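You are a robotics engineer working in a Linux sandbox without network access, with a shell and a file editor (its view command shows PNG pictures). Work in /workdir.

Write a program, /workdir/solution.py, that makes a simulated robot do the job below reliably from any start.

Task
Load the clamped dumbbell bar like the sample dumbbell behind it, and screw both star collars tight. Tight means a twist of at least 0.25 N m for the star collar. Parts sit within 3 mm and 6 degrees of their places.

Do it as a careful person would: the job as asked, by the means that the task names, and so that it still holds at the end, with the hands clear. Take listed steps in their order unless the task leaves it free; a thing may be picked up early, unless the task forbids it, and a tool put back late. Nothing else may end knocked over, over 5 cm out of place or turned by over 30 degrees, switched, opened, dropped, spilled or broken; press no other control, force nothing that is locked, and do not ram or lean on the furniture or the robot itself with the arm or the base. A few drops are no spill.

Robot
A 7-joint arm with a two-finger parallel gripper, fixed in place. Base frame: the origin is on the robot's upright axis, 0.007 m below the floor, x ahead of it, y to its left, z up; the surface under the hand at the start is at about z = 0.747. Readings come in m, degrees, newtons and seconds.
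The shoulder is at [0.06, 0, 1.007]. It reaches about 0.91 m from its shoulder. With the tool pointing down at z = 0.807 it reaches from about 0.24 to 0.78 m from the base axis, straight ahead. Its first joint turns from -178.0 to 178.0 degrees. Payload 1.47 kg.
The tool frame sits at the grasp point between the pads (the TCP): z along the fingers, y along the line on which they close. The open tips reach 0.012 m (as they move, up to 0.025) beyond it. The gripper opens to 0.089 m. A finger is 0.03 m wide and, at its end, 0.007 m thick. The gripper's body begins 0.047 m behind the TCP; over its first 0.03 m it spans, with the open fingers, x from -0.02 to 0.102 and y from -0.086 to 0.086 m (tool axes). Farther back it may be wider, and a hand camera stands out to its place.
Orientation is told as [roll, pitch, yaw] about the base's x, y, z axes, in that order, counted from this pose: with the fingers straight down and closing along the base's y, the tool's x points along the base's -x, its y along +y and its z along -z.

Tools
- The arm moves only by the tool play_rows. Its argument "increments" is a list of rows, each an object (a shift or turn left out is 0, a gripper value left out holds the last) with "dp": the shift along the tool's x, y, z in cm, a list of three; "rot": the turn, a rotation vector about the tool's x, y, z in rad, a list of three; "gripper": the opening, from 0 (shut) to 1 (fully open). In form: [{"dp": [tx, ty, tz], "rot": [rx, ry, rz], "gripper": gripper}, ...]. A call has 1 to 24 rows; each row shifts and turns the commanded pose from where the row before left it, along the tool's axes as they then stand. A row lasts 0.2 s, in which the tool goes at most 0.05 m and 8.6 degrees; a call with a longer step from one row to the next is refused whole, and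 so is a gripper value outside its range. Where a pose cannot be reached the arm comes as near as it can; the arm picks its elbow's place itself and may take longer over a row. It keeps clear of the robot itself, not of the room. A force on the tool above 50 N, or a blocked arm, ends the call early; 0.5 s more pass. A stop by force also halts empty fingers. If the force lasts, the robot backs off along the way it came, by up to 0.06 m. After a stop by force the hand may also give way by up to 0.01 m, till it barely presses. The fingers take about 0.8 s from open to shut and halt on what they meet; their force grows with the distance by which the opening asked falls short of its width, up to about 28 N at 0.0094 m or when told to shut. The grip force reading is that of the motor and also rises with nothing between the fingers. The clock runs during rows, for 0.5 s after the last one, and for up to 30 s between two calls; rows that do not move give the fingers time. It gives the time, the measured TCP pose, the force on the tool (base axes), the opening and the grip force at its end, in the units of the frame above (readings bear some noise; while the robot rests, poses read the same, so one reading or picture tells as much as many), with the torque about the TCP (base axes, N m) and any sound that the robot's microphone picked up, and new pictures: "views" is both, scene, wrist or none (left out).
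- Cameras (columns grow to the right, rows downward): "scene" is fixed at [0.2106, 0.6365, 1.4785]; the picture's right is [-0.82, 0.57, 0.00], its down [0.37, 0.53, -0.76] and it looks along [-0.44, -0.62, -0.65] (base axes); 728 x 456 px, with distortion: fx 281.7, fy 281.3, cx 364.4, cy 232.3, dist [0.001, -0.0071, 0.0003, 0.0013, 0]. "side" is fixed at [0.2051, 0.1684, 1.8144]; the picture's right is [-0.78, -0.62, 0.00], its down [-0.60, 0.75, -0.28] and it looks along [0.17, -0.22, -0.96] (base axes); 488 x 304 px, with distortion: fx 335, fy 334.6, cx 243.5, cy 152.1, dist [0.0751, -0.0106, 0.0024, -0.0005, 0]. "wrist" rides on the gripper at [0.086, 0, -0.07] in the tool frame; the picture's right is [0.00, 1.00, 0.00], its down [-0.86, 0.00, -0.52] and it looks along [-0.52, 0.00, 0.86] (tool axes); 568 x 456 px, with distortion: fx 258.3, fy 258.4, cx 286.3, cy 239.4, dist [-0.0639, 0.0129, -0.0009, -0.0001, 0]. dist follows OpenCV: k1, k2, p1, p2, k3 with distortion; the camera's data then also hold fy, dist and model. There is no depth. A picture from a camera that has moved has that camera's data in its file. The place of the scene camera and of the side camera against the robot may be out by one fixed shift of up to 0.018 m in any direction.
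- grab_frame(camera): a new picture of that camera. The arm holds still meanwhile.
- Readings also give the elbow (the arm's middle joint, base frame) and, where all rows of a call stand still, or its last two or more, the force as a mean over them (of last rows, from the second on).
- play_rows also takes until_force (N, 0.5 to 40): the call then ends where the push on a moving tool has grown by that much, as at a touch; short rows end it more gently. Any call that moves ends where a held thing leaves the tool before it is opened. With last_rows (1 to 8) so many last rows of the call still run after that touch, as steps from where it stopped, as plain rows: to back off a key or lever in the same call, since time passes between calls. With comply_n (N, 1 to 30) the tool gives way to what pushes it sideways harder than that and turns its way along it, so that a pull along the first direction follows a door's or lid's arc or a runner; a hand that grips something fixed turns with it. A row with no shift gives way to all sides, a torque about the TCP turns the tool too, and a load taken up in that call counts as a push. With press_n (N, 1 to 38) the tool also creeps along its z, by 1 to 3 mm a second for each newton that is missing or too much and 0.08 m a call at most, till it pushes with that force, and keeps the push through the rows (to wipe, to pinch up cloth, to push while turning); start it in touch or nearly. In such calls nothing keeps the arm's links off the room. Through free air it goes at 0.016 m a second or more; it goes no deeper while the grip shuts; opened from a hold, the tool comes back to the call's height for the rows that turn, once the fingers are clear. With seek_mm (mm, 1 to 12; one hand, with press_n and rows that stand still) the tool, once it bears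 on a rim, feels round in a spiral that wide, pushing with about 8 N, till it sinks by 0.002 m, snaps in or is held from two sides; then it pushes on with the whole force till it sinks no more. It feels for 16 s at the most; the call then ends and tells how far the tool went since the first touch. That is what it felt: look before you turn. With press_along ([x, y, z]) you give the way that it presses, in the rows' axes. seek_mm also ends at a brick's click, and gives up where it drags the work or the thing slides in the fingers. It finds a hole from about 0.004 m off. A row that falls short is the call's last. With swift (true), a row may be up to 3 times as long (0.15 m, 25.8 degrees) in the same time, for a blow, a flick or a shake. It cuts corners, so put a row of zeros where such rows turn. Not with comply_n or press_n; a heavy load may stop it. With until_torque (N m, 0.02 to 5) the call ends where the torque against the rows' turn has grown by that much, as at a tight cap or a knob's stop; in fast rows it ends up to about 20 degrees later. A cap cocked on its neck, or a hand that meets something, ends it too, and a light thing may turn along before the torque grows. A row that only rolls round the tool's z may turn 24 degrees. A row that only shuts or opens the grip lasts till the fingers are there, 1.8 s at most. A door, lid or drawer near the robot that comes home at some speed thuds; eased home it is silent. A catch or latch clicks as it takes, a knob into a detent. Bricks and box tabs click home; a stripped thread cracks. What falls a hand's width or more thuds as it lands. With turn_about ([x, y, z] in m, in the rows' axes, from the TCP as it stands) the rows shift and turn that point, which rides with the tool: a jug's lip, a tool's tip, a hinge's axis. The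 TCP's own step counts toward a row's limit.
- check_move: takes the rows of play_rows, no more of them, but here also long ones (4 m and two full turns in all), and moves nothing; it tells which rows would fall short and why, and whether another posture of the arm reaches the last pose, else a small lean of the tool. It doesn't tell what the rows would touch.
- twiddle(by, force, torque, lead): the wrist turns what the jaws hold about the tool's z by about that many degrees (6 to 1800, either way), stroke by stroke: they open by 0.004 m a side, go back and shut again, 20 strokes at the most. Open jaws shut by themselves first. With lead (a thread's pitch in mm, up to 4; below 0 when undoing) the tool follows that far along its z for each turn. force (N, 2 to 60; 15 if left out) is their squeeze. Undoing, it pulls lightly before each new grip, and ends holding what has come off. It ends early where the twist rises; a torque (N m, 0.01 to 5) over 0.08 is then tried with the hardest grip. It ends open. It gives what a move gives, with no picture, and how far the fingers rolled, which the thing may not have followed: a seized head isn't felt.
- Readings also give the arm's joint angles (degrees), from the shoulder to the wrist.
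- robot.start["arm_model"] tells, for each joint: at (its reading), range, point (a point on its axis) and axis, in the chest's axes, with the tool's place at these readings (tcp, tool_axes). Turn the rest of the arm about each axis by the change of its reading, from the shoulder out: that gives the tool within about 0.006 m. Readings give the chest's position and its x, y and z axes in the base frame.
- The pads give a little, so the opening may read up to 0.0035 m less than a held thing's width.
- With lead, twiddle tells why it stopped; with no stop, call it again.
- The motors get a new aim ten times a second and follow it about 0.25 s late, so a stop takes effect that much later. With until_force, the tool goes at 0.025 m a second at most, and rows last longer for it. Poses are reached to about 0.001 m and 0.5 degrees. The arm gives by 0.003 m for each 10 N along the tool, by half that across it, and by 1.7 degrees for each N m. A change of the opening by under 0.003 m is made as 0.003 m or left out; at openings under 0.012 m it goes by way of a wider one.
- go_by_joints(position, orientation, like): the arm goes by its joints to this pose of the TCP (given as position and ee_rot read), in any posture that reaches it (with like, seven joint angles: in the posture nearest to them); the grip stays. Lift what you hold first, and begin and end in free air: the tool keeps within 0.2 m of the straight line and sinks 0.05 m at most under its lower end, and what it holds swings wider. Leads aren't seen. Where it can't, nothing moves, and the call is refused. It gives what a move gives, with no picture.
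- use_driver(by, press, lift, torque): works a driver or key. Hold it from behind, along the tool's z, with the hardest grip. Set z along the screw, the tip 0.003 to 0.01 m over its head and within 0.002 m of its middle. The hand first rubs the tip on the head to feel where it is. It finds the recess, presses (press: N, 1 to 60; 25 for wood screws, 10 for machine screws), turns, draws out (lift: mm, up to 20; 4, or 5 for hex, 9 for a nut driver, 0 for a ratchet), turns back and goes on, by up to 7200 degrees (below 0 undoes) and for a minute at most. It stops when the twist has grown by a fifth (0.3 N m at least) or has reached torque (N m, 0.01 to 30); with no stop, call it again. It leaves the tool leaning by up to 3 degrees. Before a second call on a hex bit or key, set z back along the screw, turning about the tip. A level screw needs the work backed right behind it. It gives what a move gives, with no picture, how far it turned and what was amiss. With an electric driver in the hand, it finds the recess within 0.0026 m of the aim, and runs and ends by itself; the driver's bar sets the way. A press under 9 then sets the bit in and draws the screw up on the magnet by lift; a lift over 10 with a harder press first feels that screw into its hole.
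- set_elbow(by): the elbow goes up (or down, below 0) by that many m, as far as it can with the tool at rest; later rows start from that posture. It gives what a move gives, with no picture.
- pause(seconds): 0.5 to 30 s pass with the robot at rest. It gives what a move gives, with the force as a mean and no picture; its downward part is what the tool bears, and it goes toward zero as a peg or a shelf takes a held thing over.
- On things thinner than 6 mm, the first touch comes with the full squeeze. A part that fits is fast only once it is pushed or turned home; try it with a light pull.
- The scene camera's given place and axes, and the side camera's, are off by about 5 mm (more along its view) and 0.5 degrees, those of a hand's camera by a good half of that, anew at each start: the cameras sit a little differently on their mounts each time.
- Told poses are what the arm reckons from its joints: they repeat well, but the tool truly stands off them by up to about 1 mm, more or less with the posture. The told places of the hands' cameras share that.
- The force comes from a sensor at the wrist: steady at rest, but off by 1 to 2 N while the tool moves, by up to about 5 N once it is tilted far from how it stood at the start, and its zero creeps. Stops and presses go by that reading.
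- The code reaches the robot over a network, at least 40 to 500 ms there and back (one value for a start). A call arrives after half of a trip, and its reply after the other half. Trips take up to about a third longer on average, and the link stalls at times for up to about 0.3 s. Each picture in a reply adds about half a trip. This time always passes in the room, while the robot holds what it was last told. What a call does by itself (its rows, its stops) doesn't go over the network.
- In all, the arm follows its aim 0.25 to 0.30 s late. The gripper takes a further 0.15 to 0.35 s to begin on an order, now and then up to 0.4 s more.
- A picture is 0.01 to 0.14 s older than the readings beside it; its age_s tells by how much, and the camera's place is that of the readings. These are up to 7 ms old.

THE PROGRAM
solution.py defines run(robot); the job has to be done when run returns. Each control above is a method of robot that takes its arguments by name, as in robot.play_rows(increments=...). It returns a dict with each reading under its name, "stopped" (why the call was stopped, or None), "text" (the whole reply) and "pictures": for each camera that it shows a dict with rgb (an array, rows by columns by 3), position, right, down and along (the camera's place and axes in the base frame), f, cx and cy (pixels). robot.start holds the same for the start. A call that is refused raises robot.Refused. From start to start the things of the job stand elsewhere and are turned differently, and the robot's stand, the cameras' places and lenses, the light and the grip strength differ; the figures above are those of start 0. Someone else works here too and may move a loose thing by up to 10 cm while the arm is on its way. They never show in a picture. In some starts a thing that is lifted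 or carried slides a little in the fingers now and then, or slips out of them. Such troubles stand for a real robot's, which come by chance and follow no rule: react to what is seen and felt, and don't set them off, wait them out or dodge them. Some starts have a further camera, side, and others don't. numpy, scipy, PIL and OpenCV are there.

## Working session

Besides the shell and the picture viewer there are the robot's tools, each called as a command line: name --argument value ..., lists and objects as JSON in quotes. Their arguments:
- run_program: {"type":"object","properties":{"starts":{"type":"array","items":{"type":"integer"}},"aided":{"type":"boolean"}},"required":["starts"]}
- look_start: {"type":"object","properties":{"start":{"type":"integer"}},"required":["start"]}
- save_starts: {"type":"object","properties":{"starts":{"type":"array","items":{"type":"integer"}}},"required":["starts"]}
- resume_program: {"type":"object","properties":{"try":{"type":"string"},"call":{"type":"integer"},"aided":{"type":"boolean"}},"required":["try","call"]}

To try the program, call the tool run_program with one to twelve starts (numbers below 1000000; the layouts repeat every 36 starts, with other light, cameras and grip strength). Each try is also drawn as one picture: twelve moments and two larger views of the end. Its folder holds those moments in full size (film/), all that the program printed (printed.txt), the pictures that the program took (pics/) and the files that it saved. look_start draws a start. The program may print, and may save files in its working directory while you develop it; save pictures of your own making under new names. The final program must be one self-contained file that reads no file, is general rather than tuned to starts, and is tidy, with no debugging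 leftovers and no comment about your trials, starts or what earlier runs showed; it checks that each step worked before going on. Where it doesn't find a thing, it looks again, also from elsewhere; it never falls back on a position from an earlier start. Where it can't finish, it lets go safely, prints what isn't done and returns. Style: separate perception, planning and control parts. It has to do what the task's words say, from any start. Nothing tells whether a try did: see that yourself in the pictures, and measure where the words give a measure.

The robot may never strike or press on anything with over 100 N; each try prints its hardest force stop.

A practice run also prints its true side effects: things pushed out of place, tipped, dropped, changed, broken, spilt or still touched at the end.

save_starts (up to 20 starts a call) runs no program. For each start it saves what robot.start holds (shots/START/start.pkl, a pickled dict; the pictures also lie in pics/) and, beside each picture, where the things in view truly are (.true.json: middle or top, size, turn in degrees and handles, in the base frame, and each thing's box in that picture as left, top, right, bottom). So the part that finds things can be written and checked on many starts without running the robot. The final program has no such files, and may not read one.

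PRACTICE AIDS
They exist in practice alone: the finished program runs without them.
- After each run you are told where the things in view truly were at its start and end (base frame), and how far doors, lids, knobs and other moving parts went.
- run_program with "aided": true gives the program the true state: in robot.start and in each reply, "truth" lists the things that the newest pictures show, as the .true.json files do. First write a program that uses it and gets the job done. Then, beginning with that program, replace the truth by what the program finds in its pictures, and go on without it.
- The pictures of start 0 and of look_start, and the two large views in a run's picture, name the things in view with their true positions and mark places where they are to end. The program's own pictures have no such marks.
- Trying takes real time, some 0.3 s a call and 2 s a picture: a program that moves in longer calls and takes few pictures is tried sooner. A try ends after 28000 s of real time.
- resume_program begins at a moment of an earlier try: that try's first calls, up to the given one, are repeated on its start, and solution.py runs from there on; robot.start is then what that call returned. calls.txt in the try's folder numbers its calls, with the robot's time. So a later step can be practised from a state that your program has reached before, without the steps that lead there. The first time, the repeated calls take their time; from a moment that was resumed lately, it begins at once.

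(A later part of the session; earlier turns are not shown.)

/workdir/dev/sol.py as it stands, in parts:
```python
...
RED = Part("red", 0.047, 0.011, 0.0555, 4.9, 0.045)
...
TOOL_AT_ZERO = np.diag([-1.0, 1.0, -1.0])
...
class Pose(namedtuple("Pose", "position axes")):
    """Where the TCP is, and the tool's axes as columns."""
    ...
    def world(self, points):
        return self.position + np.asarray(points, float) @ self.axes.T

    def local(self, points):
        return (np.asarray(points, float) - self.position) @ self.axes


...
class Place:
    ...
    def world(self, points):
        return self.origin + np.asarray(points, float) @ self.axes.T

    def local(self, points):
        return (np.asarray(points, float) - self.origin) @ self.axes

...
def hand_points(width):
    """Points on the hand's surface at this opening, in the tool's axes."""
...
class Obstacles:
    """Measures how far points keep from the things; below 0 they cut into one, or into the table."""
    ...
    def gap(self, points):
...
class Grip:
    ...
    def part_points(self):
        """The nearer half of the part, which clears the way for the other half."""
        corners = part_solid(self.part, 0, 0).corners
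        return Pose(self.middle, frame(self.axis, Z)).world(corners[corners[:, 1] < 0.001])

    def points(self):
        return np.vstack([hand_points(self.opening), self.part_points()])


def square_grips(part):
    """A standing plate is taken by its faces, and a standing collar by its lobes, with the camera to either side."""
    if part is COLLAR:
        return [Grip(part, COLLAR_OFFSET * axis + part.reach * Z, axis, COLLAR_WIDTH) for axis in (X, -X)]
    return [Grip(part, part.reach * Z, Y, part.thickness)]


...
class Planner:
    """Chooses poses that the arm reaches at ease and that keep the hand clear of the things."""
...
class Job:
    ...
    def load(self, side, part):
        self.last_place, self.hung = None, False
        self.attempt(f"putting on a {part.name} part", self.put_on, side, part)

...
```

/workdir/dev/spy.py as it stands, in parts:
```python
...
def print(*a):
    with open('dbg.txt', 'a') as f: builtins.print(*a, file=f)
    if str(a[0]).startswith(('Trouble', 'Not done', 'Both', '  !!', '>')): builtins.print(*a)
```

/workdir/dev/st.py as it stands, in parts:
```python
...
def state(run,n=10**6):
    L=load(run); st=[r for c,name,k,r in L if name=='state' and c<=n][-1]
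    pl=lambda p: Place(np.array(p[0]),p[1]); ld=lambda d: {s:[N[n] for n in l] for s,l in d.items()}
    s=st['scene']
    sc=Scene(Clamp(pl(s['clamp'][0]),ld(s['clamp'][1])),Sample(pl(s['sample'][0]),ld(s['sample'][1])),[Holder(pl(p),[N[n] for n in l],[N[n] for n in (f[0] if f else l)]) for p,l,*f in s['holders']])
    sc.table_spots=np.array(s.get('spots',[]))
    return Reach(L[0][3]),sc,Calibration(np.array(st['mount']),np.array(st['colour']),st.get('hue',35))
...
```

```bash
cd /workdir && cat src/q_scout.py src/r_job.py
```

```text
class Scout:
    """Takes the wrist camera round and works out where the things stand."""
    SWEEP = range(-120, 121, 30)
    # Distance, turn from the bearing, and tilt.
    CLAMP_VIEWS = ((0.28, 80, 35), (0.25, 80, 0), (0.24, 0, 15), (0.25, -80, 0), (0.28, -80, 35))
    WIDE_VIEWS = ((0.35, 50, 10), (0.35, -50, 10))
    CLOSE_VIEWS = ((0.29, -75, -8), (0.28, 0, 0), (0.29, 75, -8))
    YAWS = np.arange(0, 180, 3)

    def __init__(self, robot, arm, reach):
        self.robot, self.arm, self.reach = robot, arm, reach
        self.calibration = Calibration()

    def view(self):
        return View(self.robot.grab_frame(camera="wrist")["pictures"]["wrist"], self.arm.width, self.calibration)

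    def _view_of(self, target, distance, camera_yaw, tilt, lean_axis=None):
        self.arm.travel(self.reach.viewpoint(target, distance, camera_yaw, tilt, lean_axis), FULL_OPENING)
        return self.view()

    def _views_round(self, target, stations):
        bearing = self.reach.bearing(target)
        return [self._view_of(target, distance, bearing + swing, tilt) for distance, swing, tilt in stations]

    def _view_across(self, place, point, distance, tilt):
        """A picture in which the thing's length runs from left to right."""
        target = place.world(point)
        yaw = place.yaw + 90 * np.sign(place.axes[:, 1] @ self.reach.outward(target))
        return self._view_of(target, distance, yaw, tilt, heading(yaw - 90))

    def _view_over(self, place, distance):
        return self._view_across(place, (0, 0, 0.02), distance, 15)

    def _overview(self, bearing):
        """A picture of the table toward this bearing, and the best match of the clamp in it."""
        axes = turn(heading(bearing - 90), 33) @ upright(bearing)
        pose = Pose(self.reach.shoulder + 0.46 * heading(bearing), axes).at_height(ROUGH_TABLE_Z + 0.44)
        try:
            self.arm.jump(pose)
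        except self.robot.Refused:
            self.arm.travel(pose)
        view = self.view()
        middle = pose.moved(0.08 * heading(bearing)).at_height(ROUGH_TABLE_Z).position
        self.calibration.table_colour = table_colour(view, middle)
        view.sort_colours()
        (score, place), = Search([view], middle, 0.3, 0.005).best(clamp_pattern, self.YAWS[::2])
        print("overview %d %.2f" % (bearing, score))  #dbg
        return view, score, place

    def _find_clamp(self):
        own = self.reach.bearing(self.arm.aim.position)
        for bearing in sorted(self.SWEEP, key=lambda bearing: abs(bearing - 0.7 * own)):
            view, score, place = self._overview(bearing)
            if score > 0.3 and abs(self.reach.bearing(place.origin) - bearing) > 5:
                view, score, place = self._overview(self.reach.bearing(place.origin))
            if score < 0.36:
                continue
            self.calibration.mount = np.zeros(6)
            views = [view, *self._views_round(place.origin + 0.06 * UP, self.CLAMP_VIEWS)]
            (_, place), = Search(views, place.origin, 0.03, 0.003).best(clamp_pattern, self.YAWS)
            clamp = Clamp(place)
            if fit(views, [clamp], calibrate=True)[0] > GOOD_FIT:
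                return clamp, views
        raise Trouble("the clamp with the bar is not to be seen")

    def _read_holder(self, place):
        view, holder = self._view_over(place, 0.29), Holder(place)
        for _ in range(2):
            self.calibration.wood_hue = wood_hue(view, holder.place)
            view.sort_colours()
            holder.parts = read_slots(view, holder.place)
            fit([view], [holder])
        holder.frames = list(holder.parts)
        print("holder", [p and p.name for p in holder.parts])  #dbg
        return holder, view

    def _read_sample(self, place):
        """Both ends' loads; an end is looked at again till two readings agree."""
        sample, readings, views = Sample(place, {-1: [RED], 1: [RED]}), {-1: [], 1: []}, []
        for distance, side in product((0.27, 0.24, 0.31), (-1, 1)):
            views.append(self._view_across(sample.place, (side * 0.095, 0, RED.radius), distance, CAMERA_PITCH))
            fit(views, [sample])
            load, sample.place = read_load(views[-1], sample.place, side)
            print("load", side, load and [p.name for p in load])  #dbg
            if load:
                readings[side].append(load)
                sample.loads[side] = max(readings[side], key=(readings[-1] + readings[1]).count) + [COLLAR]
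                fit(views, [sample])
            if all((readings[-1] + readings[1]).count(load[:-1]) > 1 for load in sample.loads.values()):
                return sample, views
        raise Trouble("the sample's plates can't be made out")

    def survey(self):
        self.calibration = Calibration()
        self.arm.play([FULL_OPENING])
        clamp, views = self._find_clamp()
        search = Search(views, clamp.place.origin, 0.4, 0.004)
        (_, place), = search.best(sample_pattern, self.YAWS)
        sample, sample_views = self._read_sample(place)
        holders, holder_views = zip(*(self._read_holder(place) for _, place in search.best(holder_pattern, self.YAWS, 2)))
        scene = Scene(clamp, sample, list(holders))
        views += [*sample_views, *holder_views]
        shares = fit(views, scene.things, calibrate=True)
        print("survey", np.round(shares, 2))  #dbg
        if min(shares) < 0.75:
            raise Trouble("the holders and the sample can't be made out")
        scene.table_spots = table_spots(views, scene)
        return scene

    def find_again(self, scene, thing):
        """Search round a loose thing's last place, from one side after another."""
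        last, views = thing.place, []
        for distance, swing in ((0.33, 0), (0.38, 50), (0.38, -50)):
            views.append(self._view_over(Place(last.origin, last.yaw + swing), distance))
            found = Search(views, last.origin, 0.13, 0.004).best(thing.pattern, last.yaw + np.arange(-60, 61, 3), 3, 0.02)
            for place in [last] + [place for _, place in found]:
                thing.place = place
                share, = fit(views, [thing], scene.besides(thing))
                print("  again", type(thing).__name__, "%.2f" % share, np.round(1000 * last.local(thing.place.origin), 1), round(thing.place.yaw - last.yaw, 1))  #dbg
                if share > 0.75:
                    return
        thing.place = last
        raise Trouble("a thing is not to be found again")

    def survey_again(self, scene):
        for thing in scene.loose:
            self.find_again(scene, thing)

    def _look_closely(self, scene, part, spot, wide_views):
        with suppress(Trouble):
            search = StraySearch(wide_views + self._views_round(spot, self.CLOSE_VIEWS), scene, part)
            for closer in search.spots(spot, 0.05, 1):
                return search.fit(closer)
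        return None

    def find_stray(self, scene, part, near):
        """Search for a fallen part where it was last, and then all round the clamp."""
        middle = scene.clamp.place.origin
        for region in [np.r_[near[:2], middle[2]], *(middle + 0.2 * heading(yaw) for yaw in range(0, 360, 72))]:
            with suppress(Trouble):
                views = self._views_round(region, self.WIDE_VIEWS)
                for spot in StraySearch(views, scene, part).spots(region, 0.22, 2):
                    stray = self._look_closely(scene, part, spot, views)
                    if stray:
                        return stray
        raise Trouble(f"the fallen {part.name} part is not to be seen")

    def held_middle(self, plate):
        return held_middle(self.view(), self.arm.pose, plate)

    def confirm(self, scene, thing):
        """Refine the thing's place from where the hand is."""
        before = thing.place  #dbg
        share, = fit([self.view()], [thing], scene.besides(thing))
        print("  confirm %.2f" % share, np.round(1000 * before.local(thing.place.origin), 1), round(thing.place.yaw - before.yaw, 1))  #dbg
        if share < GOOD_FIT:
            raise Trouble("a thing is no longer where it was")


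class Job:
    """The steps of the job. Each begins and ends with the empty hand over the things."""
    TRIES = 6

    def __init__(self, robot):
        self.reach = Reach(robot.start)
        self.arm = Arm(robot, self.reach)
        self.scout = Scout(robot, self.arm, self.reach)
        self.scene = self.planner = None
        # Of the part that is on its way: where it was last, the grip on it, and whether it is on the bar.
        self.last_place, self.grip, self.hung = None, None, False
        self.misses, self.undone = [], []

    def run(self):
        with self.noting_failure("nothing is loaded"):
            self.scene = self.attempt("finding the things", self.scout.survey)
            self.planner = Planner(self.reach, self.scene)
            sides = self.planner.sides()
            for side in sides:
                with self.noting_failure("an end of the bar lacks parts"):
                    for part in self.scene.sample.loads[side]:
                        self.load(side, part)
            for side in reversed(sides):
                if COLLAR in self.scene.clamp.loads[side]:
                    with self.noting_failure("a collar is not tight"):
                        self.attempt("tightening a collar", self.tighten, side)

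    @contextmanager
    def noting_failure(self, consequence):
        try:
            yield
        except Trouble as step:
            self.undone.append(f"{step} has failed, so {consequence}")

    def load(self, side, part):
        self.last_place, self.hung = None, False
        self.attempt(f"putting on a {part.name} part", self.put_on, side, part)

    def attempt(self, name, step, *arguments):
        for number in range(self.TRIES):
            print("== t=%.0f call %d" % (self.arm.reading["time_s"], self.arm.robot.calls), name, arguments[:1])  #dbg
            self.arm.robot.checkpoint(self)  #dbg
            try:
                if number and self.scene:
                    self.scout.survey_again(self.scene)
                return step(*arguments)
            except (Trouble, self.arm.robot.Refused) as trouble:
                print(f"Trouble in {name}: {trouble}.")
                self.withdraw()
        raise Trouble(name)

    def withdraw(self):
        """Set down what the hand holds, and get it clear."""
        if self.arm.holding and self.grip and not self.hung:
            with suppress(Trouble):
                self.set_down()
        if self.grip:
            self.last_place, self.grip = self.arm.pose.position, None
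        if self.scene:
            with suppress(Trouble):
                self.let_go(self.arm.width + 0.006)
            with suppress(Trouble):
                self.arm.feel(self.arm.aim.at_height(self.planner.hover(self.arm.aim).position[2]), 12)

    def let_go(self, opening):
        self.arm.play([opening])
        self.arm.move(self.planner.retreat(self.arm.aim))

    def come_over(self, pose, opening):
        self.arm.travel(self.planner.hover(pose), opening)

    def come_down(self, pose):
        """Go down gently, and go on after a stop that nothing touched has caused."""
        for _ in range(3):
            if not self.arm.feel(pose, 6):
                return
            if "near the robot" not in self.arm.reading["stopped"]:
                break
        raise Trouble("the hand met something on its way down")

    def along_bar(self, side, point):
        return side * self.scene.clamp.place.local(point)[0]

    def roll_sample(self, sample, shift):
        pose = self.planner.on_sample(shift)
        self.come_over(pose, 0.0)
        self.come_down(pose)
        self.arm.bear_down(9)
        print("  on sample", self.arm.force, self.arm.pose.position - pose.position)  #dbg
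        self.arm.feel(self.arm.aim.moved(2 * shift), 20, 0.002)
        self.arm.play(REST)
        print("  rolled", self.arm.force, self.arm.pose.position - pose.position)  #dbg
        self.arm.play(line(self.arm.aim, self.arm.aim.moved(0.014 * UP), 0.002))
        self.let_go(0.0)

    def slide_holder(self, holder, shift):
        pose, opening = self.planner.frame_hold(holder)
        self.come_over(pose, opening)
        self.come_down(pose)
        self.arm.play([None, 0.0])
        for _ in range(2):
            lag = (pose.position + shift - self.arm.pose.position) * (1, 1, 0)
            if self.arm.feel(self.arm.aim.moved(lag), 28, 0.002):
                raise Trouble("a holder does not slide")
            print("  slid w=%.1f" % (1000 * self.arm.width), self.arm.force, self.arm.pose.position - pose.position)  #dbg
        self.arm.play([pose.moved(shift), None])
        self.let_go(opening)

    def make_room(self, grip, side):
        """Move what is in the part's way, as little as will do. Returns where to take the part from."""
        for _ in range(self.TRIES):
            source = self.planner.source(grip, side)
            hindrance = self.planner.hindrance(grip, side, source)
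            if not hindrance:
                return source
            thing, shift = hindrance
            print("  room", type(thing).__name__, shift)  #dbg
            self.scout.find_again(self.scene, thing)
            (self.roll_sample if thing is self.scene.sample else self.slide_holder)(thing, shift)
            self.scout.find_again(self.scene, thing)
        raise Trouble("things stay in the way")

    def find_in_holder(self, grip, side):
        """The pose for taking a part out of its slot, after a last look from right above."""
        holder, slot, _, pose = self.make_room(grip, side)
        self.come_over(pose, grip.opening)
        before = holder.place
        self.scout.confirm(self.scene, holder)
        pose = grip.pose(holder.middle(slot), turn(UP, holder.place.yaw - before.yaw) @ pose.axes)
        holder.parts[slot] = None
        return pose

    def pick(self, grip, pose):
        self.last_place = pose.world(grip.middle)
        self.misses.append(pose)
        self.come_over(pose, grip.opening)
        self.come_down(pose)
        self.arm.play([None])
        self.arm.grasp(grip)
        self.grip, self.misses = grip, []

    def set_down(self):
        """Bring the held part to a free spot of the table."""
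        grip, pose = self.grip, self.planner.parking(self.grip)
        if self.arm.feel(self.planner.retreat(self.arm.aim, grip.part), 12 + grip.part.weight):
            raise Trouble("the part is caught")
        self.arm.travel(self.planner.hover(pose.moved(0.012 * UP), grip.part))
        self.come_down(pose.moved(0.012 * UP))
        self.arm.play([None])
        self.arm.feel(pose.moved(-0.008 * UP), 2 + grip.part.weight, 0.001)
        print("  set down", np.round(1000 * (self.arm.pose.position - pose.position), 1), self.arm.force)  #dbg
        self.last_place, self.grip = pose.world(grip.middle), None
        self.let_go(grip.opening)

    def take(self, grip, side):
        """Grasp a part in its slot, or where an earlier try has left it; one that lies badly is first stood up."""
        if self.last_place is None:
            return self.pick(grip, self.find_in_holder(grip, side))
        for _ in range(self.TRIES):
            stray = self.scout.find_stray(self.scene, grip.part, self.last_place)
            self.pick(*self.planner.rescue(stray, grip, self.misses))
            print("  rescue", np.round(1000 * self.grip.middle), np.round(self.grip.axis, 2), "w=%.1f" % (1000 * self.arm.width))  #dbg
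            if self.grip is grip:
                return None
            self.set_down()
        raise Trouble("the part does not stay upright")

    def on_bar(self, side, grip, axes, face):
        """The pose that holds the part on the bar's axis with its inner face this far out."""
        return grip.pose(self.scene.on_bar(side, face + grip.part.thickness / 2), axes)

    def carry_to_tip(self, side, grip, axes):
        way_up = line(self.arm.aim, self.planner.hover(self.arm.aim, grip.part), 0.006)
        self.arm.go(way_up[:5] + line(way_up[4], way_up[-1]))
        print("  took w=%.1f" % (1000 * self.arm.width), self.arm.force)  #dbg
        pose = self.on_bar(side, grip, axes, BAR_TIP + STAND_OFF)
        run_up = self.planner.run_up(grip, side, pose)
        self.arm.travel(self.planner.hover(run_up, grip.part))
        self.come_down(run_up)
        self.come_down(pose)
        self.arm.play(REST)
        self.arm.recentre(1)

    def push_on(self, side, grip, axes, face, goal):
        """Push the part gently along the bar. Tells how far out its inner face ends."""
        way = [face]
        while way[-1] > goal:
            way.append(max(way[-1] - (0.001 if way[-1] > THREAD_START - 0.003 else 0.003), goal))
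        try:
            self.arm.play([self.on_bar(side, grip, axes, step) for step in way], until_force=3 + grip.part.weight)
        finally:
            face = self.along_bar(side, self.arm.pose.world(grip.middle)) - grip.part.thickness / 2
            self.hung = face < BAR_TIP - 0.002
        return face

    def ease_on(self, side, grip, axes, goal):
        """Push again and again, giving way where the bar leads the part. Tells how far in its inner face has got."""
        face, deepest, stalls = BAR_TIP + 0.003, np.inf, 0
        self.arm.play([self.on_bar(side, grip, axes, face)] + REST)
        unloaded, along = self.arm.force, self.scene.clamp.place.along
        while stalls < 2:
            face = self.push_on(side, grip, axes, face, goal)
            deepest, stalls = min(deepest, face), stalls + (face > deepest - 0.0003)
            print("  reached %.1f of %.1f" % (1000 * face, 1000 * goal), np.round(1000 * grip.middle, 1), np.round((self.arm.force - unloaded) @ self.scene.clamp.place.axes, 1))  #dbg
            if not goal + 0.001 < deepest < BAR_TIP - 0.0008:
                break
            self.arm.play(REST)
            lead = np.cross(along, np.cross(self.arm.force - unloaded, along))
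            give = 0.001 * lead / max(np.linalg.norm(lead), 1.5)
            print("    give", np.round(1000 * give @ self.scene.clamp.place.axes, 1))  #dbg
            grip.middle = self.arm.pose.moved(give).local(self.scene.on_bar(side, face + grip.part.thickness / 2))
        return deepest

    def slip_on(self, side, grip, guesses, goal, enough):
        """Feel round for the hole till the part's inner face gets in far enough. Tells how far out it ends."""
        axes = self.arm.aim.axes
        for grip.middle in guesses:
            face = self.ease_on(side, grip, axes, goal)
            if face < enough:
                return face
            self.arm.play([self.on_bar(side, grip, axes, BAR_TIP + 0.003), None])
            self.hung = False
        raise Trouble("the part does not go onto the bar")

    def hang_plate(self, side, plate):
        grip, = square_grips(plate)
        self.take(grip, side)
        self.carry_to_tip(side, grip, self.planner.offer(grip, side))
        guesses = [self.scout.held_middle(plate), *grip.guesses()]
        self.slip_on(side, grip, guesses, self.scene.stack_face(side) + FINGER_ROOM, BAR_TIP - 0.013)
        self.let_go(grip.width + 0.006)

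    def start_collar(self, side):
        stroke = self.planner.stroke(side)
        grip = stroke.grip
        self.take(grip, side)
        self.carry_to_tip(side, grip, turn(self.scene.inward(side), stroke.rest) @ stroke.axes)
        for _ in range(3):
            spanner = Spanner(self.arm, self.scene, side, stroke, BAR_TIP + STAND_OFF)
            spanner.swing(stroke.last, None)
            spanner.swing(stroke.first, None)
            spanner.face = self.slip_on(side, grip, grip.guesses(), THREAD_START - 0.005, THREAD_START + 0.003) - 0.001
            self.hung = spanner.catch_thread()
            if self.hung:
                spanner.swing(stroke.rest)
                return self.let_go(COLLAR_OPENING)
        raise Trouble("the thread does not catch")

    def touch_stack(self, side, force):
        """Push along the bar from beyond its tip. Tells how far out the outermost part's outer face stands."""
        start, inward = THREAD_START + COLLAR.thickness + STAND_OFF, self.scene.inward(side)
        pose = self.planner.straddle(side, start)
        self.come_over(pose, STRADDLE_OPENING)
        self.come_down(pose)
        self.arm.play([None])
        self.arm.feel(pose.moved((start - self.scene.stack_face(side) + 0.012) * inward), force, 0.0025)
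        face = self.along_bar(side, self.arm.pose.position) - FINGER_HALF_WIDTH
        self.arm.play(line(self.arm.aim, self.arm.aim.moved(-STAND_OFF * inward)) + [None])
        self.arm.move(self.planner.hover(self.arm.aim))
        return face

    def put_on(self, side, part):
        """Put a plate on and push it home, or start a collar on its thread."""
        if not self.hung:
            self.start_collar(side) if part is COLLAR else self.hang_plate(side, part)
        self.last_place, self.grip = self.scene.on_bar(side, BAR_TIP), None
        short = self.touch_stack(side, 5 if part is COLLAR else 10) - part.thickness - self.scene.stack_face(side)
        print("  short %.1f" % (1000 * short))  #dbg
        self.hung = -0.004 < short < BAR_TIP - 0.001 - self.scene.stack_face(side)
        if not self.hung:
            raise Trouble("the part is not on the bar")
        if short > 0.0025 and part is not COLLAR:
            raise Trouble(f"the plate stops {1000 * short:.0f} mm short of its place")
        self.scene.clamp.loads[side].append(part)

    def tighten(self, side):
        stroke = self.planner.stroke(side)
        spanner = Spanner(self.arm, self.scene, side, stroke, self.touch_stack(side, 5) - COLLAR.thickness)
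        turns = 1.2 * (spanner.face - spanner.seat) / THREAD_PITCH + 0.5
        self.come_over(spanner.pose(stroke.rest), COLLAR_OPENING)
        self.come_down(spanner.pose(stroke.rest))
        spanner.swing(stroke.last)
        tight = False
        for _ in range(int(360 * turns / (stroke.last - stroke.first))):
            tight = spanner.full_stroke() and spanner.nip_up()
            print("  stroke w=%.1f lean %.0f left %.1f twist %.2f" % (1000 * self.arm.width, spanner.lean, 1000 * (spanner.face - spanner.seat), spanner.twist), np.round(self.arm.force @ self.scene.clamp.place.axes, 1), self.arm.reading["joint angles"][2])  #dbg
            if tight:
                break
        spanner.swing(stroke.rest)
        self.let_go(COLLAR_OPENING)
        if not tight:
            raise Trouble("the collar is not tight yet")
        short = self.touch_stack(side, 5) - self.scene.stack_face(side)
        print("  short %.1f" % (1000 * short))  #dbg
        if abs(short) > 0.003:
            raise Trouble(f"the collar binds {1000 * short:.0f} mm off its place")
```

```bash
cd /workdir && sed -n 55,85p src/n_plan.py; cat dev/lg.py; cat dev/t7.py; cat dev/build.sh; ls runs | tail -14; cat dev/st.py
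```

```text
        return [self.middle + deeper * down + across * aside for deeper, across in steps]

    def pose(self, middle, axes):
        return Pose(middle - axes @ self.middle, axes)

    def part_points(self):
        """The nearer half of the part, which clears the way for the other half."""
        corners = part_solid(self.part, 0, 0).corners
        return Pose(self.middle, frame(self.axis, Z)).world(corners[corners[:, 1] < 0.001])

    def points(self):
        return np.vstack([hand_points(self.opening), self.part_points()])


def square_grips(part):
    """A standing plate is taken by its faces, and a standing collar by its lobes, with the camera to either side."""
    if part is COLLAR:
        return [Grip(part, COLLAR_OFFSET * axis + part.reach * Z, axis, COLLAR_WIDTH) for axis in (X, -X)]
    return [Grip(part, part.reach * Z, Y, part.thickness)]


def corner_grip(part, slant, depth, aside, width):
    """A lying part is taken with the lower corners of the slanted fingers, this deep under its upper face."""
    up = turn(Y, 90 - slant) @ X
    corner = tip_reach(width) * Z - FINGER_HALF_WIDTH * X
    tangent = np.tan(np.radians(slant))
    ahead = min(depth * (1 / tangent - tangent) / 2, FINGER_HALF_WIDTH - 0.002)
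    return Grip(part, corner + (depth - part.thickness / 2) * up + ahead * np.cross(up, Y) + aside * Y, -up, width)


def makeshift_grips(part):
import sys,pickle,numpy as np
def load(d):
    out=[]
    with open(d+'/log.pkl','rb') as f:
        while True:
            try: out.append(pickle.load(f))
            except EOFError: return out
if __name__=='__main__':
    a,b=map(int,sys.argv[2:4])
    for n,name,k,r in load(sys.argv[1]):
        if a<=n<=b and name!='state':
            if 'time_s' not in r: print(n,name); continue
            kk={x:(len(y) if x=='increments' else y) for x,y in k.items() if x not in('position','orientation','like')}
            extra=[l for l in r.get('text','').split('\n') if l.split(':')[0] not in ('time_s','position','ee_rot','wrist_force','torque','width','finger_force','joint angles','elbow','chest position','chest axes','mean force',"joints allow a turn about the tool's z of")]
            print(n,name[:4],list(kk.values()),'t',r['time_s'],r['position'],'F',r['wrist_force'],'w',r['width'],(r['joint angles'],r['elbow'][2]) if 'j' in sys.argv[4:] else '',r['torque'] if 't' in sys.argv[4:] else '',[e[:200] for e in extra] or '')
import sys,pickle,time; sys.path.insert(0,'dev')
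import sol; from sol import *
L=pickle.load(open('dev/layouts.pkl','rb')); N={p.name:p for p in (*PLATES,COLLAR)}; N[None]=None
FULL=[RED,RED,BLUE,BLUE,YELLOW,COLLAR]
last=[0]; fb=sol.first_or_best
def spy(o,r):
    x=fb(o,r); last[0]=x[0]; return x
sol.first_or_best=spy
def tl(ax,r=None):
    r=last[0] if r is None else r
    return '%d'%round(np.degrees(np.arccos(min(1,-ax[2,2]))))+('(%.1f)'%r if r<0.5 else '')
def layout(i):
    l=L[i]; reach=Reach(pickle.load(open(f'shots/{i}/start.pkl','rb')))
    sc=Scene(Clamp(Place(*l['clamp'])),Sample(Place(*l['sample']),{-1:FULL,1:FULL}),[Holder(Place(o,y),[N[n] for n in ps],[N[n] for n in ps]) for o,y,ps in l['holders']])
    b=np.sign(sc.clamp.place.local(sc.sample.place.origin)[1]); sc.table_spots=sc.clamp.place.world(box(np.linspace(-0.33, 0.33, 23), b*np.arange(-0.2,0.08,0.025),(0,)))
    return sc,Planner(reach,sc)
if __name__=='__main__':
  if len(sys.argv)>2: FULL=[{p.name[0]:p for p in (*PLATES,COLLAR)}[c] for c in sys.argv[2]]
  for i in eval(sys.argv[1]):
    t0=time.time(); sc,P=layout(i); out=[]
    try:
      for side in P.sides():
        out.append('|')
        for part in FULL:
            if part is COLLAR: st=P.stroke(side); g=st.grip
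            else: g,=square_grips(part)
            for k in range(4):
                src=P.source(g,side); r=P.hindrance(g,side,src)
                if not r: break
                pose=P.on_sample(r[1]) if r[0] is sc.sample else P.frame_hold(r[0])[0]; out.append('SHIFT %s%d %d h%s'%(type(r[0]).__name__,[t is r[0] for t in sc.loose].index(True),1000*np.linalg.norm(r[1]),tl(pose.axes))); r[0].place=Place(r[0].place.origin+r[1],r[0].place.yaw)
            a=tl(src.pose.axes,src.rating); out+=['X'+part.name[0]]*bool(side*sc.clamp.place.local(src.holder.place.origin)[0]<0); src.holder.parts[src.slot]=None
            if part is COLLAR:
                out.append('C%s %s %d..%d@%d'%(a,'in' if g.middle[0]>0 else 'out',st.first,st.last,st.rest)); sc.clamp.loads[side]+=[COLLAR,COLLAR]; continue
            b=tl(P.offer(g,side)); sc.clamp.loads[side].append(part); c=tl(P.straddle(side,THREAD_START+COLLAR.thickness+STAND_OFF).axes)
            if '(' in a+b+c: out.append(f'{part.name[0]}{a}'+(f'/{b}/{c}' if b+c!='00' else ''))
    except Trouble as e: out.append('!!! '+str(e))
    print(i,' '.join(out),flush=True)
cd /workdir; cat src/[a-y]_*.py > dev/sol.py; cat dev/sol.py dev/spy.py > solution.py
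030_start142
030_start143
031_start144
031_start145
031_start146
031_start147
031_start148
031_start149
031_start150
031_start151
031_start152
031_start153
031_start154
031_start155
import sys; sys.path.insert(0,'dev')
from lg import load; from sol import *
np.set_printoptions(suppress=True,linewidth=200,precision=3)
N={p.name:p for p in (*PLATES,COLLAR)}; N[None]=None
def state(run,n=10**6):
    L=load(run); st=[r for c,name,k,r in L if name=='state' and c<=n][-1]
    pl=lambda p: Place(np.array(p[0]),p[1]); ld=lambda d: {s:[N[n] for n in l] for s,l in d.items()}
    s=st['scene']
    sc=Scene(Clamp(pl(s['clamp'][0]),ld(s['clamp'][1])),Sample(pl(s['sample'][0]),ld(s['sample'][1])),[Holder(pl(p),[N[n] for n in l],[N[n] for n in (f[0] if f else l)]) for p,l,*f in s['holders']])
    sc.table_spots=np.array(s.get('spots',[]))
    return Reach(L[0][3]),sc,Calibration(np.array(st['mount']),np.array(st['colour']),st.get('hue',35))
def view(run,n,cal):
    import pickle
    d=pickle.load(open('%s/v%03d.pkl'%(run,n),'rb')); v=View(d,d['width'],cal); v.tool=Pose(*d['tool']); return v
def surveyed(R):
    import glob
    c0=([c for c,name,k,r in load(R) if name=='state' and r['scene']]+[0])[0]
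    if not c0: return None
    reach,sc,cal=state(R,c0)
    sc.table_spots=table_spots([view(R,int(f[-7:-4]),cal) for f in sorted(glob.glob(R+'/v*.pkl')) if int(f[-7:-4])<=c0],sc)
    return reach,sc,cal
```

```bash
cd /workdir && cat dev/py; grep -v stroke runs/031_start152/dbg.txt | tail -70 | head -50; dev/py dev/lg.py runs/031_start152 205 245 | cut -c1-330
```

```text
#!/bin/sh
PYTHONPATH=/workdir/dev:$PYTHONPATH exec python "$@"
  set down [ 0.2 -0.   0.5] [ 0.2 -0.2 -2.1]
== t=533 call 242 putting on a red part (-1,)
  again Sample 0.98 [-0.4 -0.2  0. ] 0.1
  again Holder 0.92 [-0.4 -0.2  0. ] 0.0
  again Holder 0.95 [ 0.6 -0.1  0. ] -0.0
  spot 0.50 [522. 440. 783.]
  spot 0.34 [506. 392. 743.]
  spot 0.54 [520. 442. 783.]
  stray red 0.42 0.37 [522.  439.6 780.2] [1. 0. 0.]
  rescue [ 0.  0. 45.] [0. 1. 0.] w=10.9
  took w=10.9 [-0.12 -0.16 -4.51]
Trouble in putting on a red part: the hand met something on its way down.
  set down [0.4 0.9 2.1] [ 0.4  0.2 -2.3]
== t=645 call 292 putting on a red part (-1,)
  again Sample 0.98 [-0.1 -0.1  0. ] -0.0
  again Holder 0.93 [-0.1 -0.3  0. ] -0.0
  again Holder 0.94 [-0.  -0.1  0. ] 0.0
  spot 0.50 [522. 444. 793.]
  spot 0.36 [506. 396. 743.]
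  spot 0.51 [520. 442. 783.]
  stray red 0.38 0.33 [521.5 440.6 780.2] [1. 0. 0.]
  rescue [ 0.  0. 45.] [0. 1. 0.] w=10.9
  took w=10.9 [ 0.23 -0.17 -4.69]
Trouble in putting on a red part: the hand met something on its way down.
  set down [ 0.4  0.4 11.9] [ 0.3 -0.3 -2.3]
== t=754 call 342 putting on a red part (-1,)
  again Sample 0.97 [-0.  -0.2  0. ] 0.0
  again Holder 0.94 [-0.2  0.2  0. ] 0.1
  again Holder 0.94 [-0. -0.  0.] -0.0
  spot 0.50 [522. 440. 783.]
  spot 0.35 [506. 392. 743.]
  spot 0.54 [520. 438. 783.]
  stray red 0.41 0.37 [521.5 438.2 780.2] [1. 0. 0.]
  rescue [ 0.  0. 45.] [0. 1. 0.] w=10.9
  took w=10.9 [-0.03  0.   -4.71]
Trouble in putting on a red part: the hand met something on its way down.
  set down [0.8 0.6 3.9] [ 0.6  0.2 -2.2]
== t=865 call 392 putting on a red part (-1,)
  again Sample 0.97 [0.2 0.  0. ] 0.1
  again Holder 0.94 [-0.  0.  0.] -0.1
  again Holder 0.96 [-0.1  0.   0. ] 0.0
  spot 0.50 [522. 488. 783.]
  spot 0.33 [506. 536. 743.]
  spot 0.52 [524. 486. 783.]
  stray red 0.40 0.34 [522.8 486.8 781.8] [1. 0. 0.]
  rescue [ 0.  0. 45.] [0. 1. 0.] w=10.9
  took w=10.9 [-0.21  0.08 -4.48]
Trouble in putting on a red part: the hand met something on its way down.
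  set down [0.1 0.8 9.9] [ 0.5  0.5 -2.4]
== t=974 call 442 putting on a red part (-1,)
205 play [3] t 453.0 [0.4743, 0.3394, 0.8333] F [-0.2, -0.4, -0.4] w 0.05   
206 play [15, 0.5] t 456.6 [0.468, 0.3364, 0.834] F [3.8, 3.0, -3.0] w 0.05   
207 play [1] t 457.4 [0.468, 0.3364, 0.834] F [4.1, 3.3, -3.0] w 0.05   
208 play [14, 8] t 460.1 [0.468, 0.3365, 0.834] F [1.3, 0.6, -2.1] w 0.05   ["stopped in row 10: the force on the tool changed by as much as was asked; the commanded pose now lies on the row's line, as far along as the tool got"]
209 play [2] t 461.1 [0.4679, 0.3364, 0.8339] F [5.2, 2.4, -5.2] w 0.05   
210 play [9] t 464.3 [0.4695, 0.3358, 0.8366] F [0.0, -0.1, -0.3] w 0.0644   
211 play [1] t 465.1 [0.4695, 0.3358, 0.8366] F [0.0, -0.2, -0.4] w 0.0644   
212 play [6] t 467.0 [0.4688, 0.3364, 0.9181] F [0.1, 0.1, -0.3] w 0.0644   
213 play [5] t 469.2 [0.4634, 0.3593, 0.918] F [0.1, -0.1, -0.2] w 0.0332   
214 play [16, 6] t 473.0 [0.4634, 0.3594, 0.8409] F [-0.1, -0.3, -0.4] w 0.0332   
215 play [1] t 473.9 [0.4635, 0.3594, 0.8413] F [0.1, -0.3, -0.5] w 0.0332   
216 play [22, 5] t 475.6 [0.4654, 0.3524, 0.8413] F [-0.3, 0.7, -0.1] w 0.0337   ["stopped in row 6: the force on the tool changed by as much as was asked; the commanded pose now lies on the row's line, as far along as the tool got"]
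217 play [2] t 476.6 [0.4648, 0.3583, 0.8412] F [0.0, -0.1, -0.2] w 0.0332   
218 play [6] t 478.4 [0.4642, 0.3578, 0.9175] F [0.3, 0.0, 0.0] w 0.0332   
219 play [15] t 483.0 [0.4031, 0.0241, 0.9164] F [0.2, 0.1, -0.2] w 0.0213   
220 go_b [] t 484.3 [0.4022, 0.0242, 0.9175] F [0.2, -0.5, 0.0] w 0.0213   
221 play [3] t 485.5 [0.4022, 0.024, 0.9177] F [0.3, -0.2, 0.0] w 0.0213   
222 grab_frame
223 play [5] t 487.3 [0.4031, 0.0235, 0.9177] F [0.1, -0.1, -0.1] w 0.0213   
224 play [17, 6] t 491.3 [0.403, 0.0237, 0.8338] F [-0.2, -0.2, -0.2] w 0.0213   
225 play [1] t 492.1 [0.403, 0.0237, 0.834] F [0.0, -0.3, -0.1] w 0.0213   
226 play [1] t 493.3 [0.4031, 0.0238, 0.8341] F [0.0, -0.2, -0.1] w 0.0109   
227 play [13] t 496.6 [0.4029, 0.024, 0.9861] F [0.3, 0.0, -4.8] w 0.0109   
228 play [8] t 499.0 [0.5512, 0.0096, 0.9853] F [0.0, 0.2, -5.2] w 0.0109   
229 play [23, 6] t 503.4 [0.5498, 0.0093, 0.9007] F [-1.3, 0.1, -3.9] w 0.0109   ["stopped in row 19: the force on the tool changed by as much as was asked; the commanded pose now lies on the row's line, as far along as the tool got"]
230 play [17, 16.9] t 507.7 [0.5508, 0.0087, 0.9857] F [0.0, 0.1, -5.2] w 0.0109   
231 play [17] t 511.7 [0.5223, 0.4405, 0.9842] F [0.2, -0.2, -4.9] w 0.0109   
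232 go_b [] t 512.9 [0.5215, 0.4403, 0.9853] F [-0.1, -0.3, -5.4] w 0.0109   
233 play [3] t 514.1 [0.5215, 0.4403, 0.9851] F [0.0, -0.3, -5.1] w 0.0109   
234 play [24, 6] t 519.6 [0.5218, 0.4404, 0.8668] F [0.2, -0.4, -5.2] w 0.0109   
235 play [6, 6] t 521.4 [0.5223, 0.4406, 0.8381] F [0.3, -0.1, -5.0] w 0.0109   
236 play [1] t 522.2 [0.5223, 0.4407, 0.8384] F [0.4, -0.1, -5.1] w 0.0109   
237 play [21, 6.9] t 526.5 [0.5221, 0.4402, 0.8259] F [0.2, -0.2, -2.1] w 0.0109   ["stopped in row 18: the force on the tool changed by as much as was asked; the commanded pose now lies on the row's line, as far along as the tool got"]
238 play [1] t 527.7 [0.5222, 0.4402, 0.8259] F [0.1, -0.2, -0.1] w 0.0207   
239 play [7] t 529.7 [0.5214, 0.44, 0.9173] F [0.4, 0.3, -0.4] w 0.0207   
240 play [1] t 530.9 [0.5214, 0.44, 0.9173] F [0.4, 0.2, -0.1] w 0.0269   
241 play [4] t 532.4 [0.5214, 0.44, 0.9173] F [0.3, 0.2, -0.2] w 0.0269   
242 play [1, 12] t 533.2 [0.5214, 0.44, 0.9173] F [0.4, 0.3, -0.3] w 0.0269   
243 play [18] t 538.2 [0.6057, 0.0786, 0.9889] F [0.3, 0.1, 0.1] w 0.0887   
244 go_b [] t 539.5 [0.6063, 0.0788, 0.9903] F [0.2, -0.1, 0.0] w 0.0887   
245 play [3] t 540.7 [0.6063, 0.0787, 0.9902] F [0.3, -0.1, 0.1] w 0.0887   
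```

```bash
cd /workdir && sh dev/build.sh; (dev/py dev/t7.py 'range(0,36,2)' > tmp/t7a.txt &  dev/py dev/t7.py 'range(1,36,2)' > tmp/t7b.txt; wait); sort -n tmp/t7a.txt tmp/t7b.txt
```

```text
0 | C0 in -43..17@0 | C0 in -17..43@0
1 | Xb C0 in -20..26@0 | Xb C0 in -38..22@0
2 | C0 in -24..28@0 | C0 in -22..30@0
3 | Xb Xy y12(0.4) C0 in -28..10@0 | Xb Xy SHIFT Holder1 6 h10(0.0) C0 out 6..44@10
4 | C0 out -14..40@0 | SHIFT Holder2 6 h0(0.1) C0 in -22..30@0
5 | Xy y12(0.4) C0 in -26..20@0 | Xy C0 in -18..28@0
6 | SHIFT Sample0 18 h24 Xb C0 in -30..4@-2 | Xb SHIFT Holder2 26 h10 C0 in -2..32@4
7 | Xb Xy y12(0.4) C0 in -24..26@0 | Xb Xy C0 in -18..32@0
8 | C0 in -37..23@0 | C0 in -18..14@0
9 | C0 in -16..32@0 | C0 in -24..24@0
10 | SHIFT Holder2 10 h10(0.3) Xb Xy y12(0.4) C0 in -26..14@0 | Xb Xy C0 out -2..42@4
11 | C0 in -36..24@0 | C0 in -24..36@0
12 | Xr Xb Xc C0 in -20..30@0 | SHIFT Sample0 18 h18 Xr Xb Xc C0 in -24..26@0
13 | C0 in -22..30@0 | C0 in -24..26@0
14 | C0 in -24..24@0 | C0 in -18..30@0
15 | C0 in -39..21@0 | C0 in -18..42@0
16 | C0 in -16..32@0 | C0 out -24..26@0
17 | SHIFT Holder1 20 h10(0.3) C0 in -12..30@0 | SHIFT Holder2 24 h10(0.3) C0 in -26..18@0
18 | Xr Xb Xc C0 in -30..26@0 | Xr Xb Xc C0 in -22..34@0
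19 | C0 in -20..40@0 | C0 out -23..37@0
20 | Xb Xy y12(0.4) C0 in -20..40@0 | Xb Xy C0 in -34..26@0
21 | C0 in -8..30@0 | C0 in -28..12@0
22 | C0 in -24..20@0 | C0 out -6..40@0
23 | C0 in -20..40@0 | C0 in -35..25@0
24 | C0 out -14..40@0 | C0 in -22..28@0
25 | Xr Xb Xc C0 out -12..42@0 | Xr Xb Xc C0 in -22..32@0
26 | C0 in -20..28@0 | C0 in -26..24@0
27 | C0 in -12..28@0 | C0 in -30..12@0
28 | C0 in -26..14@0 | C0 out 4..44@8
29 | C0 in -26..24@0 | C0 in -24..26@0
30 | Xb b18(0.4) C0 out -14..38@0 | Xb C0 in -24..24@0
31 | C0(0.3) in -22..38@0 | C0 out -22..38@0
32 | Xy y12(0.4) C0 in -24..22@0 | Xy SHIFT Holder1 10 h10(0.3) C0 in -18..30@0
33 | Xb b0(0.4) C0 in -20..28@0 | Xb C0 in -26..22@0
34 | C0 in -24..24@0 | C0 in -20..28@0
35 | C0 in -22..34@0 | C0 in -28..28@0
```

```bash
cd /workdir && ls runs/031_start152 | head -30; ls runs/031_start152/film; cat > tmp/a.py <<'E'
from st import *
R='runs/031_start152'
reach,sc,cal=state(R,219)
P=Planner(reach,sc)
L={c:(name,k,r) for c,name,k,r in load(R) if name!='state'}
r=L[229][2]; print(r['text'])
axes = Rotation.from_euler("xyz", r["ee_rot"], degrees=True).as_matrix() @ TOOL_AT_ZERO
p=Pose(np.array(r['position']),axes)
g,=square_grips(RED)
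print('clamp',sc.clamp.place, 'TCP local',sc.clamp.place.local(p.position), 'mid',sc.clamp.place.local(p.world(g.middle)))
for t in sc.things:
    print(type(t).__name__, sc.clamp.place.local(t.place.origin), t.place.yaw-sc.clamp.place.yaw, getattr(t,'parts',None) and [x and x.name for x in t.parts], Obstacles([t]).gap(p.world(g.points())), Obstacles([t]).gap(p.world(hand_points(0.011))))
    print('  mid local', t.place.local(p.world(g.middle)))
print(p.world(g.part_points())[:,2].min()-sc.clamp.place.origin[2])
E
dev/py tmp/a.py
```

```text
calls.txt
dbg.txt
film
film.png
log.pkl
pics
printed.txt
solution.py
v004.pkl
v007.pkl
v011.pkl
v013.pkl
v017.pkl
v019.pkl
v023.pkl
v027.pkl
v031.pkl
v035.pkl
v039.pkl
v042.pkl
v053.pkl
v070.pkl
v083.pkl
v100.pkl
v111.pkl
v127.pkl
v140.pkl
v153.pkl
v164.pkl
v181.pkl
00_0s.png
01_35s.png
02_90s.png
03_147s.png
04_204s.png
05_291s.png
06_452s.png
07_626s.png
08_783s.png
09_926s.png
10_1150s.png
11_1305s.png
time_s: 503.4
position: [0.5498, 0.0093, 0.9007]
ee_rot: [-0.2, 0.0, -166.0]
wrist_force: [-1.3, 0.1, -3.9]
torque: [0.03, 0.07, -0.02]
width: 0.0109
finger_force: 28.0
joint angles: [3.0, 8.1, -2.1, 118.5, 0.6, 53.5, -13.4]
elbow: [0.153, 0.003, 1.29]
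joints allow a turn about the tool's z of: [190.0, -160.0]
chest position: [0.0002, 0.0001, 1.0071]
chest axes: [[1.0, 0.0, 0.0], [0.0, 1.0, 0.0], [0.0, 0.0, 1.0]]
stopped in row 19: the force on the tool changed by as much as was asked; the commanded pose now lies on the row's line, as far along as the tool got
clamp Place(origin=array([0.506, 0.189, 0.733]), yaw=103.77485717340707) TCP local [-0.185  0.     0.167] mid [-0.185  0.     0.122]
Clamp [0. 0. 0.] 0.0 None 0.02 0.02
  mid local [-0.185  0.     0.122]
Sample [-0.138 -0.087  0.   ] -26.777230184160643 None 0.02 0.02
  mid local [-0.082  0.057  0.122]
Holder [0.182 0.201 0.   ] -6.450509505701902 [None, None, None, None, None, None] 0.02 0.02
  mid local [-0.342 -0.24   0.122]
Holder [-0.201  0.147  0.   ] -6.278042278446151 ['yellow', 'red', 'blue', 'collar', 'red', 'blue'] 0.02 0.02
  mid local [ 0.032 -0.144  0.122]
0.12230845878560925
```

```bash
cd /workdir && for s in 150 147 145; do echo "#### $s"; grep -n -B6 -A6 Trouble runs/031_start$s/dbg.txt | cut -c1-200 | head -40; done; dev/py dev/lg.py runs/031_start145 110 120 j| cut -c1-420
```

```text
#### 150
73-  confirm 0.91 [ 0.1 -0.1  0. ] 0.0
74-  took w=8.8 [-0.12 -0.48 -2.63]
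75-  reached 119.0 of 119.0 [-0.3  0.  42.5] [ 0.6  0.1 -0.7]
76-  short 0.1
77-== t=850 call 371 putting on a yellow part (1,)
78-  confirm 0.71 [-0.2 -0.1  0. ] -0.1
79:Trouble in putting on a yellow part: the hand met something on its way down.
80-== t=874 call 381 putting on a yellow part (1,)
81-  again Sample 0.99 [ 0.1 -0.2  0. ] 0.0
82-  again Holder 0.95 [-0.1 -0.6  0. ] -0.0
83-  again Holder 0.93 [ 0.3 -0.5  0. ] 0.1
84-  spot 0.60 [453. 530. 772.]
85-  spot 0.60 [451. 528. 772.]
#### 147
162-    twist 0.16 w=55.7
163-    twist 0.26 w=55.7
164-    twist 0.23 w=55.7
165-    twist 0.19 w=55.7
166-    twist 0.17 w=55.7
167-  stroke w=55.7 lean 18 left 0.0 twist 0.17 [  1.1 -44.9  -6.6] 20.3
168:Trouble in tightening a collar: a pose is out of reach.
169-== t=1490 call 644 tightening a collar (-1,)
170-  again Sample 0.97 [ 0.3 -0.2  0. ] -0.1
171-  again Holder 0.94 [-1.  -0.1  0. ] 0.1
172-  again Holder 0.96 [-0.5 -0.1  0. ] 0.1
173-    twist -0.04 w=50.1
174-    twist -0.45 w=50.1
#### 145
110 play [5] t 266.5 [0.5161, -0.1027, 0.929] F [0.0, -0.2, 0.1] w 0.0149 ([-14.0, 1.9, 1.4, 121.2, -0.3, 56.9, -4.0], 1.298)  
111 play [16] t 271.0 [0.5075, -0.1628, 0.929] F [-0.1, 0.4, -0.4] w 0.0327 ([-19.3, 3.4, -0.7, 119.4, 0.2, 57.0, -101.8], 1.296)  
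112 play [16, 6] t 275.0 [0.5075, -0.163, 0.8521] F [-0.2, 0.2, 0.0] w 0.0327 ([-19.3, 10.1, -0.8, 124.9, 0.4, 44.9, -101.9], 1.2861)  
113 play [1] t 276.0 [0.5075, -0.1631, 0.8525] F [-0.2, 0.1, 0.0] w 0.0327 ([-19.3, 10.0, -0.8, 124.9, 0.4, 44.9, -101.9], 1.2861)  
114 play [24, 10] t 281.7 [0.5161, -0.106, 0.8521] F [-0.5, -0.9, 0.2] w 0.0327 ([-15.0, 8.7, 2.0, 126.8, -0.3, 44.3, -94.5], 1.2891)  
115 play [9, 10] t 283.4 [0.516, -0.1048, 0.8519] F [-0.4, -1.0, 0.1] w 0.0327 ([-14.9, 8.7, 2.0, 126.9, -0.4, 44.3, -94.2], 1.2891)  ["stopped in row 5: the force on the tool changed by as much as was asked; the commanded pose now lies on the row's line, as far along as the tool got"]
116 play [2] t 284.4 [0.5158, -0.1053, 0.8521] F [-0.4, -0.1, 0.1] w 0.0327 ([-15.0, 8.6, 2.0, 126.9, -0.5, 44.3, -94.3], 1.2891)  ['stops so far: 1, the hardest at 50 N', 'stopped in row 1: the force on the tool passed its limit at 50 N (the readings are from after the stop); the commanded pose is now the measured one']
117 play [6] t 286.4 [0.5158, -0.1057, 0.929] F [-0.3, -0.1, 0.0] w 0.0327 ([-15.0, 1.8, 1.9, 121.4, -0.1, 56.6, -94.6], 1.298)  ['stops so far: 1, the hardest at 50 N']
118 play [15] t 290.8 [0.4106, 0.0609, 0.9282] F [-0.3, -0.3, 0.0] w 0.0188 ([1.8, -19.6, 7.7, 143.1, 2.9, 56.3, -154.7], 1.2997)  ['stops so far: 1, the hardest at 50 N']
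119 grab_frame
120 play [5] t 293.2 [0.4098, 0.0614, 0.929] F [-0.1, -0.2, 0.1] w 0.0188 ([1.9, -19.8, 7.8, 143.2, 2.9, 56.6, -154.7], 1.3)  ['stops so far: 1, the hardest at 50 N']
```

```bash
cd /workdir && grep -v stroke runs/031_start148/dbg.txt | grep -n -B8 -A8 "room" | cut -c1-200 | head -90; dev/py dev/lg.py runs/031_start148 345 362 | cut -c1-300
```

```text
63-  reached 119.0 of 119.0 [ 0.5  0.  41.5] [-0.  -0.4  0.4]
64-  short 0.1
65-== t=847 call 321 putting on a yellow part (-1,)
66-  confirm 0.87 [-0.6 -0.1  0. ] 0.0
67-  took w=8.1 [ 0.07 -0.12 -0.2 ]
68-  reached 127.8 of 128.0 [-0.5  0.  42.5] [-0.1  0.2 -0.2]
69-  short -0.1
70-== t=925 call 350 putting on a collar part (-1,)
71:  room Holder [-0.0012 -0.0059  0.    ]
72-  again Holder 0.93 [ 0.5 -0.2  0. ] -0.0
73-Trouble in putting on a collar part: the hand met something on its way down.
74-== t=948 call 358 putting on a collar part (-1,)
75-  again Sample 0.99 [ 0.  -0.2  0. ] 0.1
76-  again Holder 0.96 [-3.5 -0.1  0. ] 0.0
77-  again Holder 0.96 [-0.1 -0.1  0. ] -0.0
78:  room Holder [-0.0012 -0.0059  0.    ]
79-  again Holder 0.95 [-0.  0.  0.] 0.0
80-Trouble in putting on a collar part: the hand met something on its way down.
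81-== t=987 call 374 putting on a collar part (-1,)
82-  again Sample 0.99 [ 0.3 -0.   0. ] 0.0
83-  again Holder 0.95 [-0.1  0.1  0. ] 0.0
84-  again Holder 0.96 [ 0.1 -0.1  0. ] 0.0
85:  room Holder [-0.0053 -0.006   0.    ]
86-  again Holder 0.93 [-0.1  0.1  0. ] -0.1
87-Trouble in putting on a collar part: the hand met something on its way down.
88-== t=1026 call 390 putting on a collar part (-1,)
89-  again Sample 0.98 [-0.2 -0.1  0. ] 0.0
90-  again Holder 0.95 [ 0.  -0.4  0. ] -0.0
91-  again Holder 0.93 [0.  0.1 0. ] 0.0
92:  room Holder [-0.0012 -0.0059  0.    ]
93-  again Holder 0.93 [-0.  0.  0.] 0.0
94-Trouble in putting on a collar part: the hand met something on its way down.
95-== t=1065 call 406 putting on a collar part (-1,)
96-  again Sample 0.99 [-0.1  0.   0. ] -0.0
97-  again Holder 0.94 [0.  0.1 0. ] 0.0
98-  again Holder 0.96 [ 0.  -0.1  0. ] 0.0
99:  room Holder [-0.0012 -0.0059  0.    ]
100-  again Holder 0.95 [-0.1 -0.   0. ] -0.0
101-Trouble in putting on a collar part: the hand met something on its way down.
102-== t=1104 call 422 putting on a collar part (-1,)
103-  again Sample 0.98 [-0.   0.1  0. ] 0.0
104-  again Holder 0.95 [-0.5 -0.2  0. ] 0.0
105-  again Holder 0.96 [ 0.1 -0.2  0. ] 0.0
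106:  room Holder [-0.0036 -0.0071  0.    ]
107-  again Holder 0.96 [0.1 0.2 0. ] -0.0
108-Trouble in putting on a collar part: the hand met something on its way down.
109-== t=1143 call 438 tightening a collar (1,)
110-    twist 0.27 w=49.9
111-    twist -0.23 w=49.9
112-    twist 0.24 w=49.9
113-    twist 0.86 w=49.9
114-    twist 0.61 w=49.9
345 play [3] t 910.3 [0.4344, 0.4288, 0.9212] F [0.1, -0.2, 0.7] w 0.0328   
346 play [16, 6] t 914.6 [0.4344, 0.4287, 0.8444] F [0.1, 0.0, 1.2] w 0.0328   
347 play [1] t 915.8 [0.4345, 0.4288, 0.8449] F [0.2, -0.2, 0.9] w 0.0328   
348 play [24, 10] t 921.2 [0.4009, 0.4543, 0.8449] F [1.3, -0.5, 0.8] w 0.0328   ["stopped in row 22: the force on the tool changed by as much as was asked; the commanded pose now lies on the row's line, as far along as the tool got"]
349 play [2] t 922.5 [0.4049, 0.4513, 0.8448] F [0.1, 0.2, 0.8] w 0.0328   
350 play [6] t 924.7 [0.4057, 0.4517, 0.921] F [-0.1, -0.1, 0.8] w 0.0328   
351 play [13] t 929.8 [0.3381, 0.3507, 0.9929] F [-0.1, 0.1, 0.0] w 0.0889   
352 grab_frame
353 play [16] t 935.3 [0.3191, 0.3726, 0.9206] F [0.0, -0.1, 0.7] w 0.0655   
354 play [24, 6] t 941.0 [0.3188, 0.3735, 0.8011] F [-0.1, 0.2, 0.9] w 0.0655   
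355 play [6, 6] t 942.6 [0.3181, 0.3722, 0.7933] F [-1.3, -2.1, 1.9] w 0.0655   ["stopped in row 4: the force on the tool changed by as much as was asked; the commanded pose now lies on the row's line, as far along as the tool got"]
356 play [1] t 944.2 [0.318, 0.3715, 0.7934] F [-2.8, -5.7, 2.6] w 0.0712   
357 play [8] t 946.8 [0.3191, 0.3727, 0.9221] F [0.1, -0.4, 1.1] w 0.0715   
358 play [1, 12] t 948.0 [0.319, 0.3727, 0.922] F [0.2, 0.0, 1.2] w 0.0715   
359 play [17] t 953.0 [0.3501, 0.6393, 0.9874] F [-0.1, -0.2, 0.1] w 0.0884   
360 grab_frame
361 play [13] t 957.2 [0.0601, 0.52, 0.9937] F [-0.1, -0.5, 0.5] w 0.0884   
362 grab_frame
```

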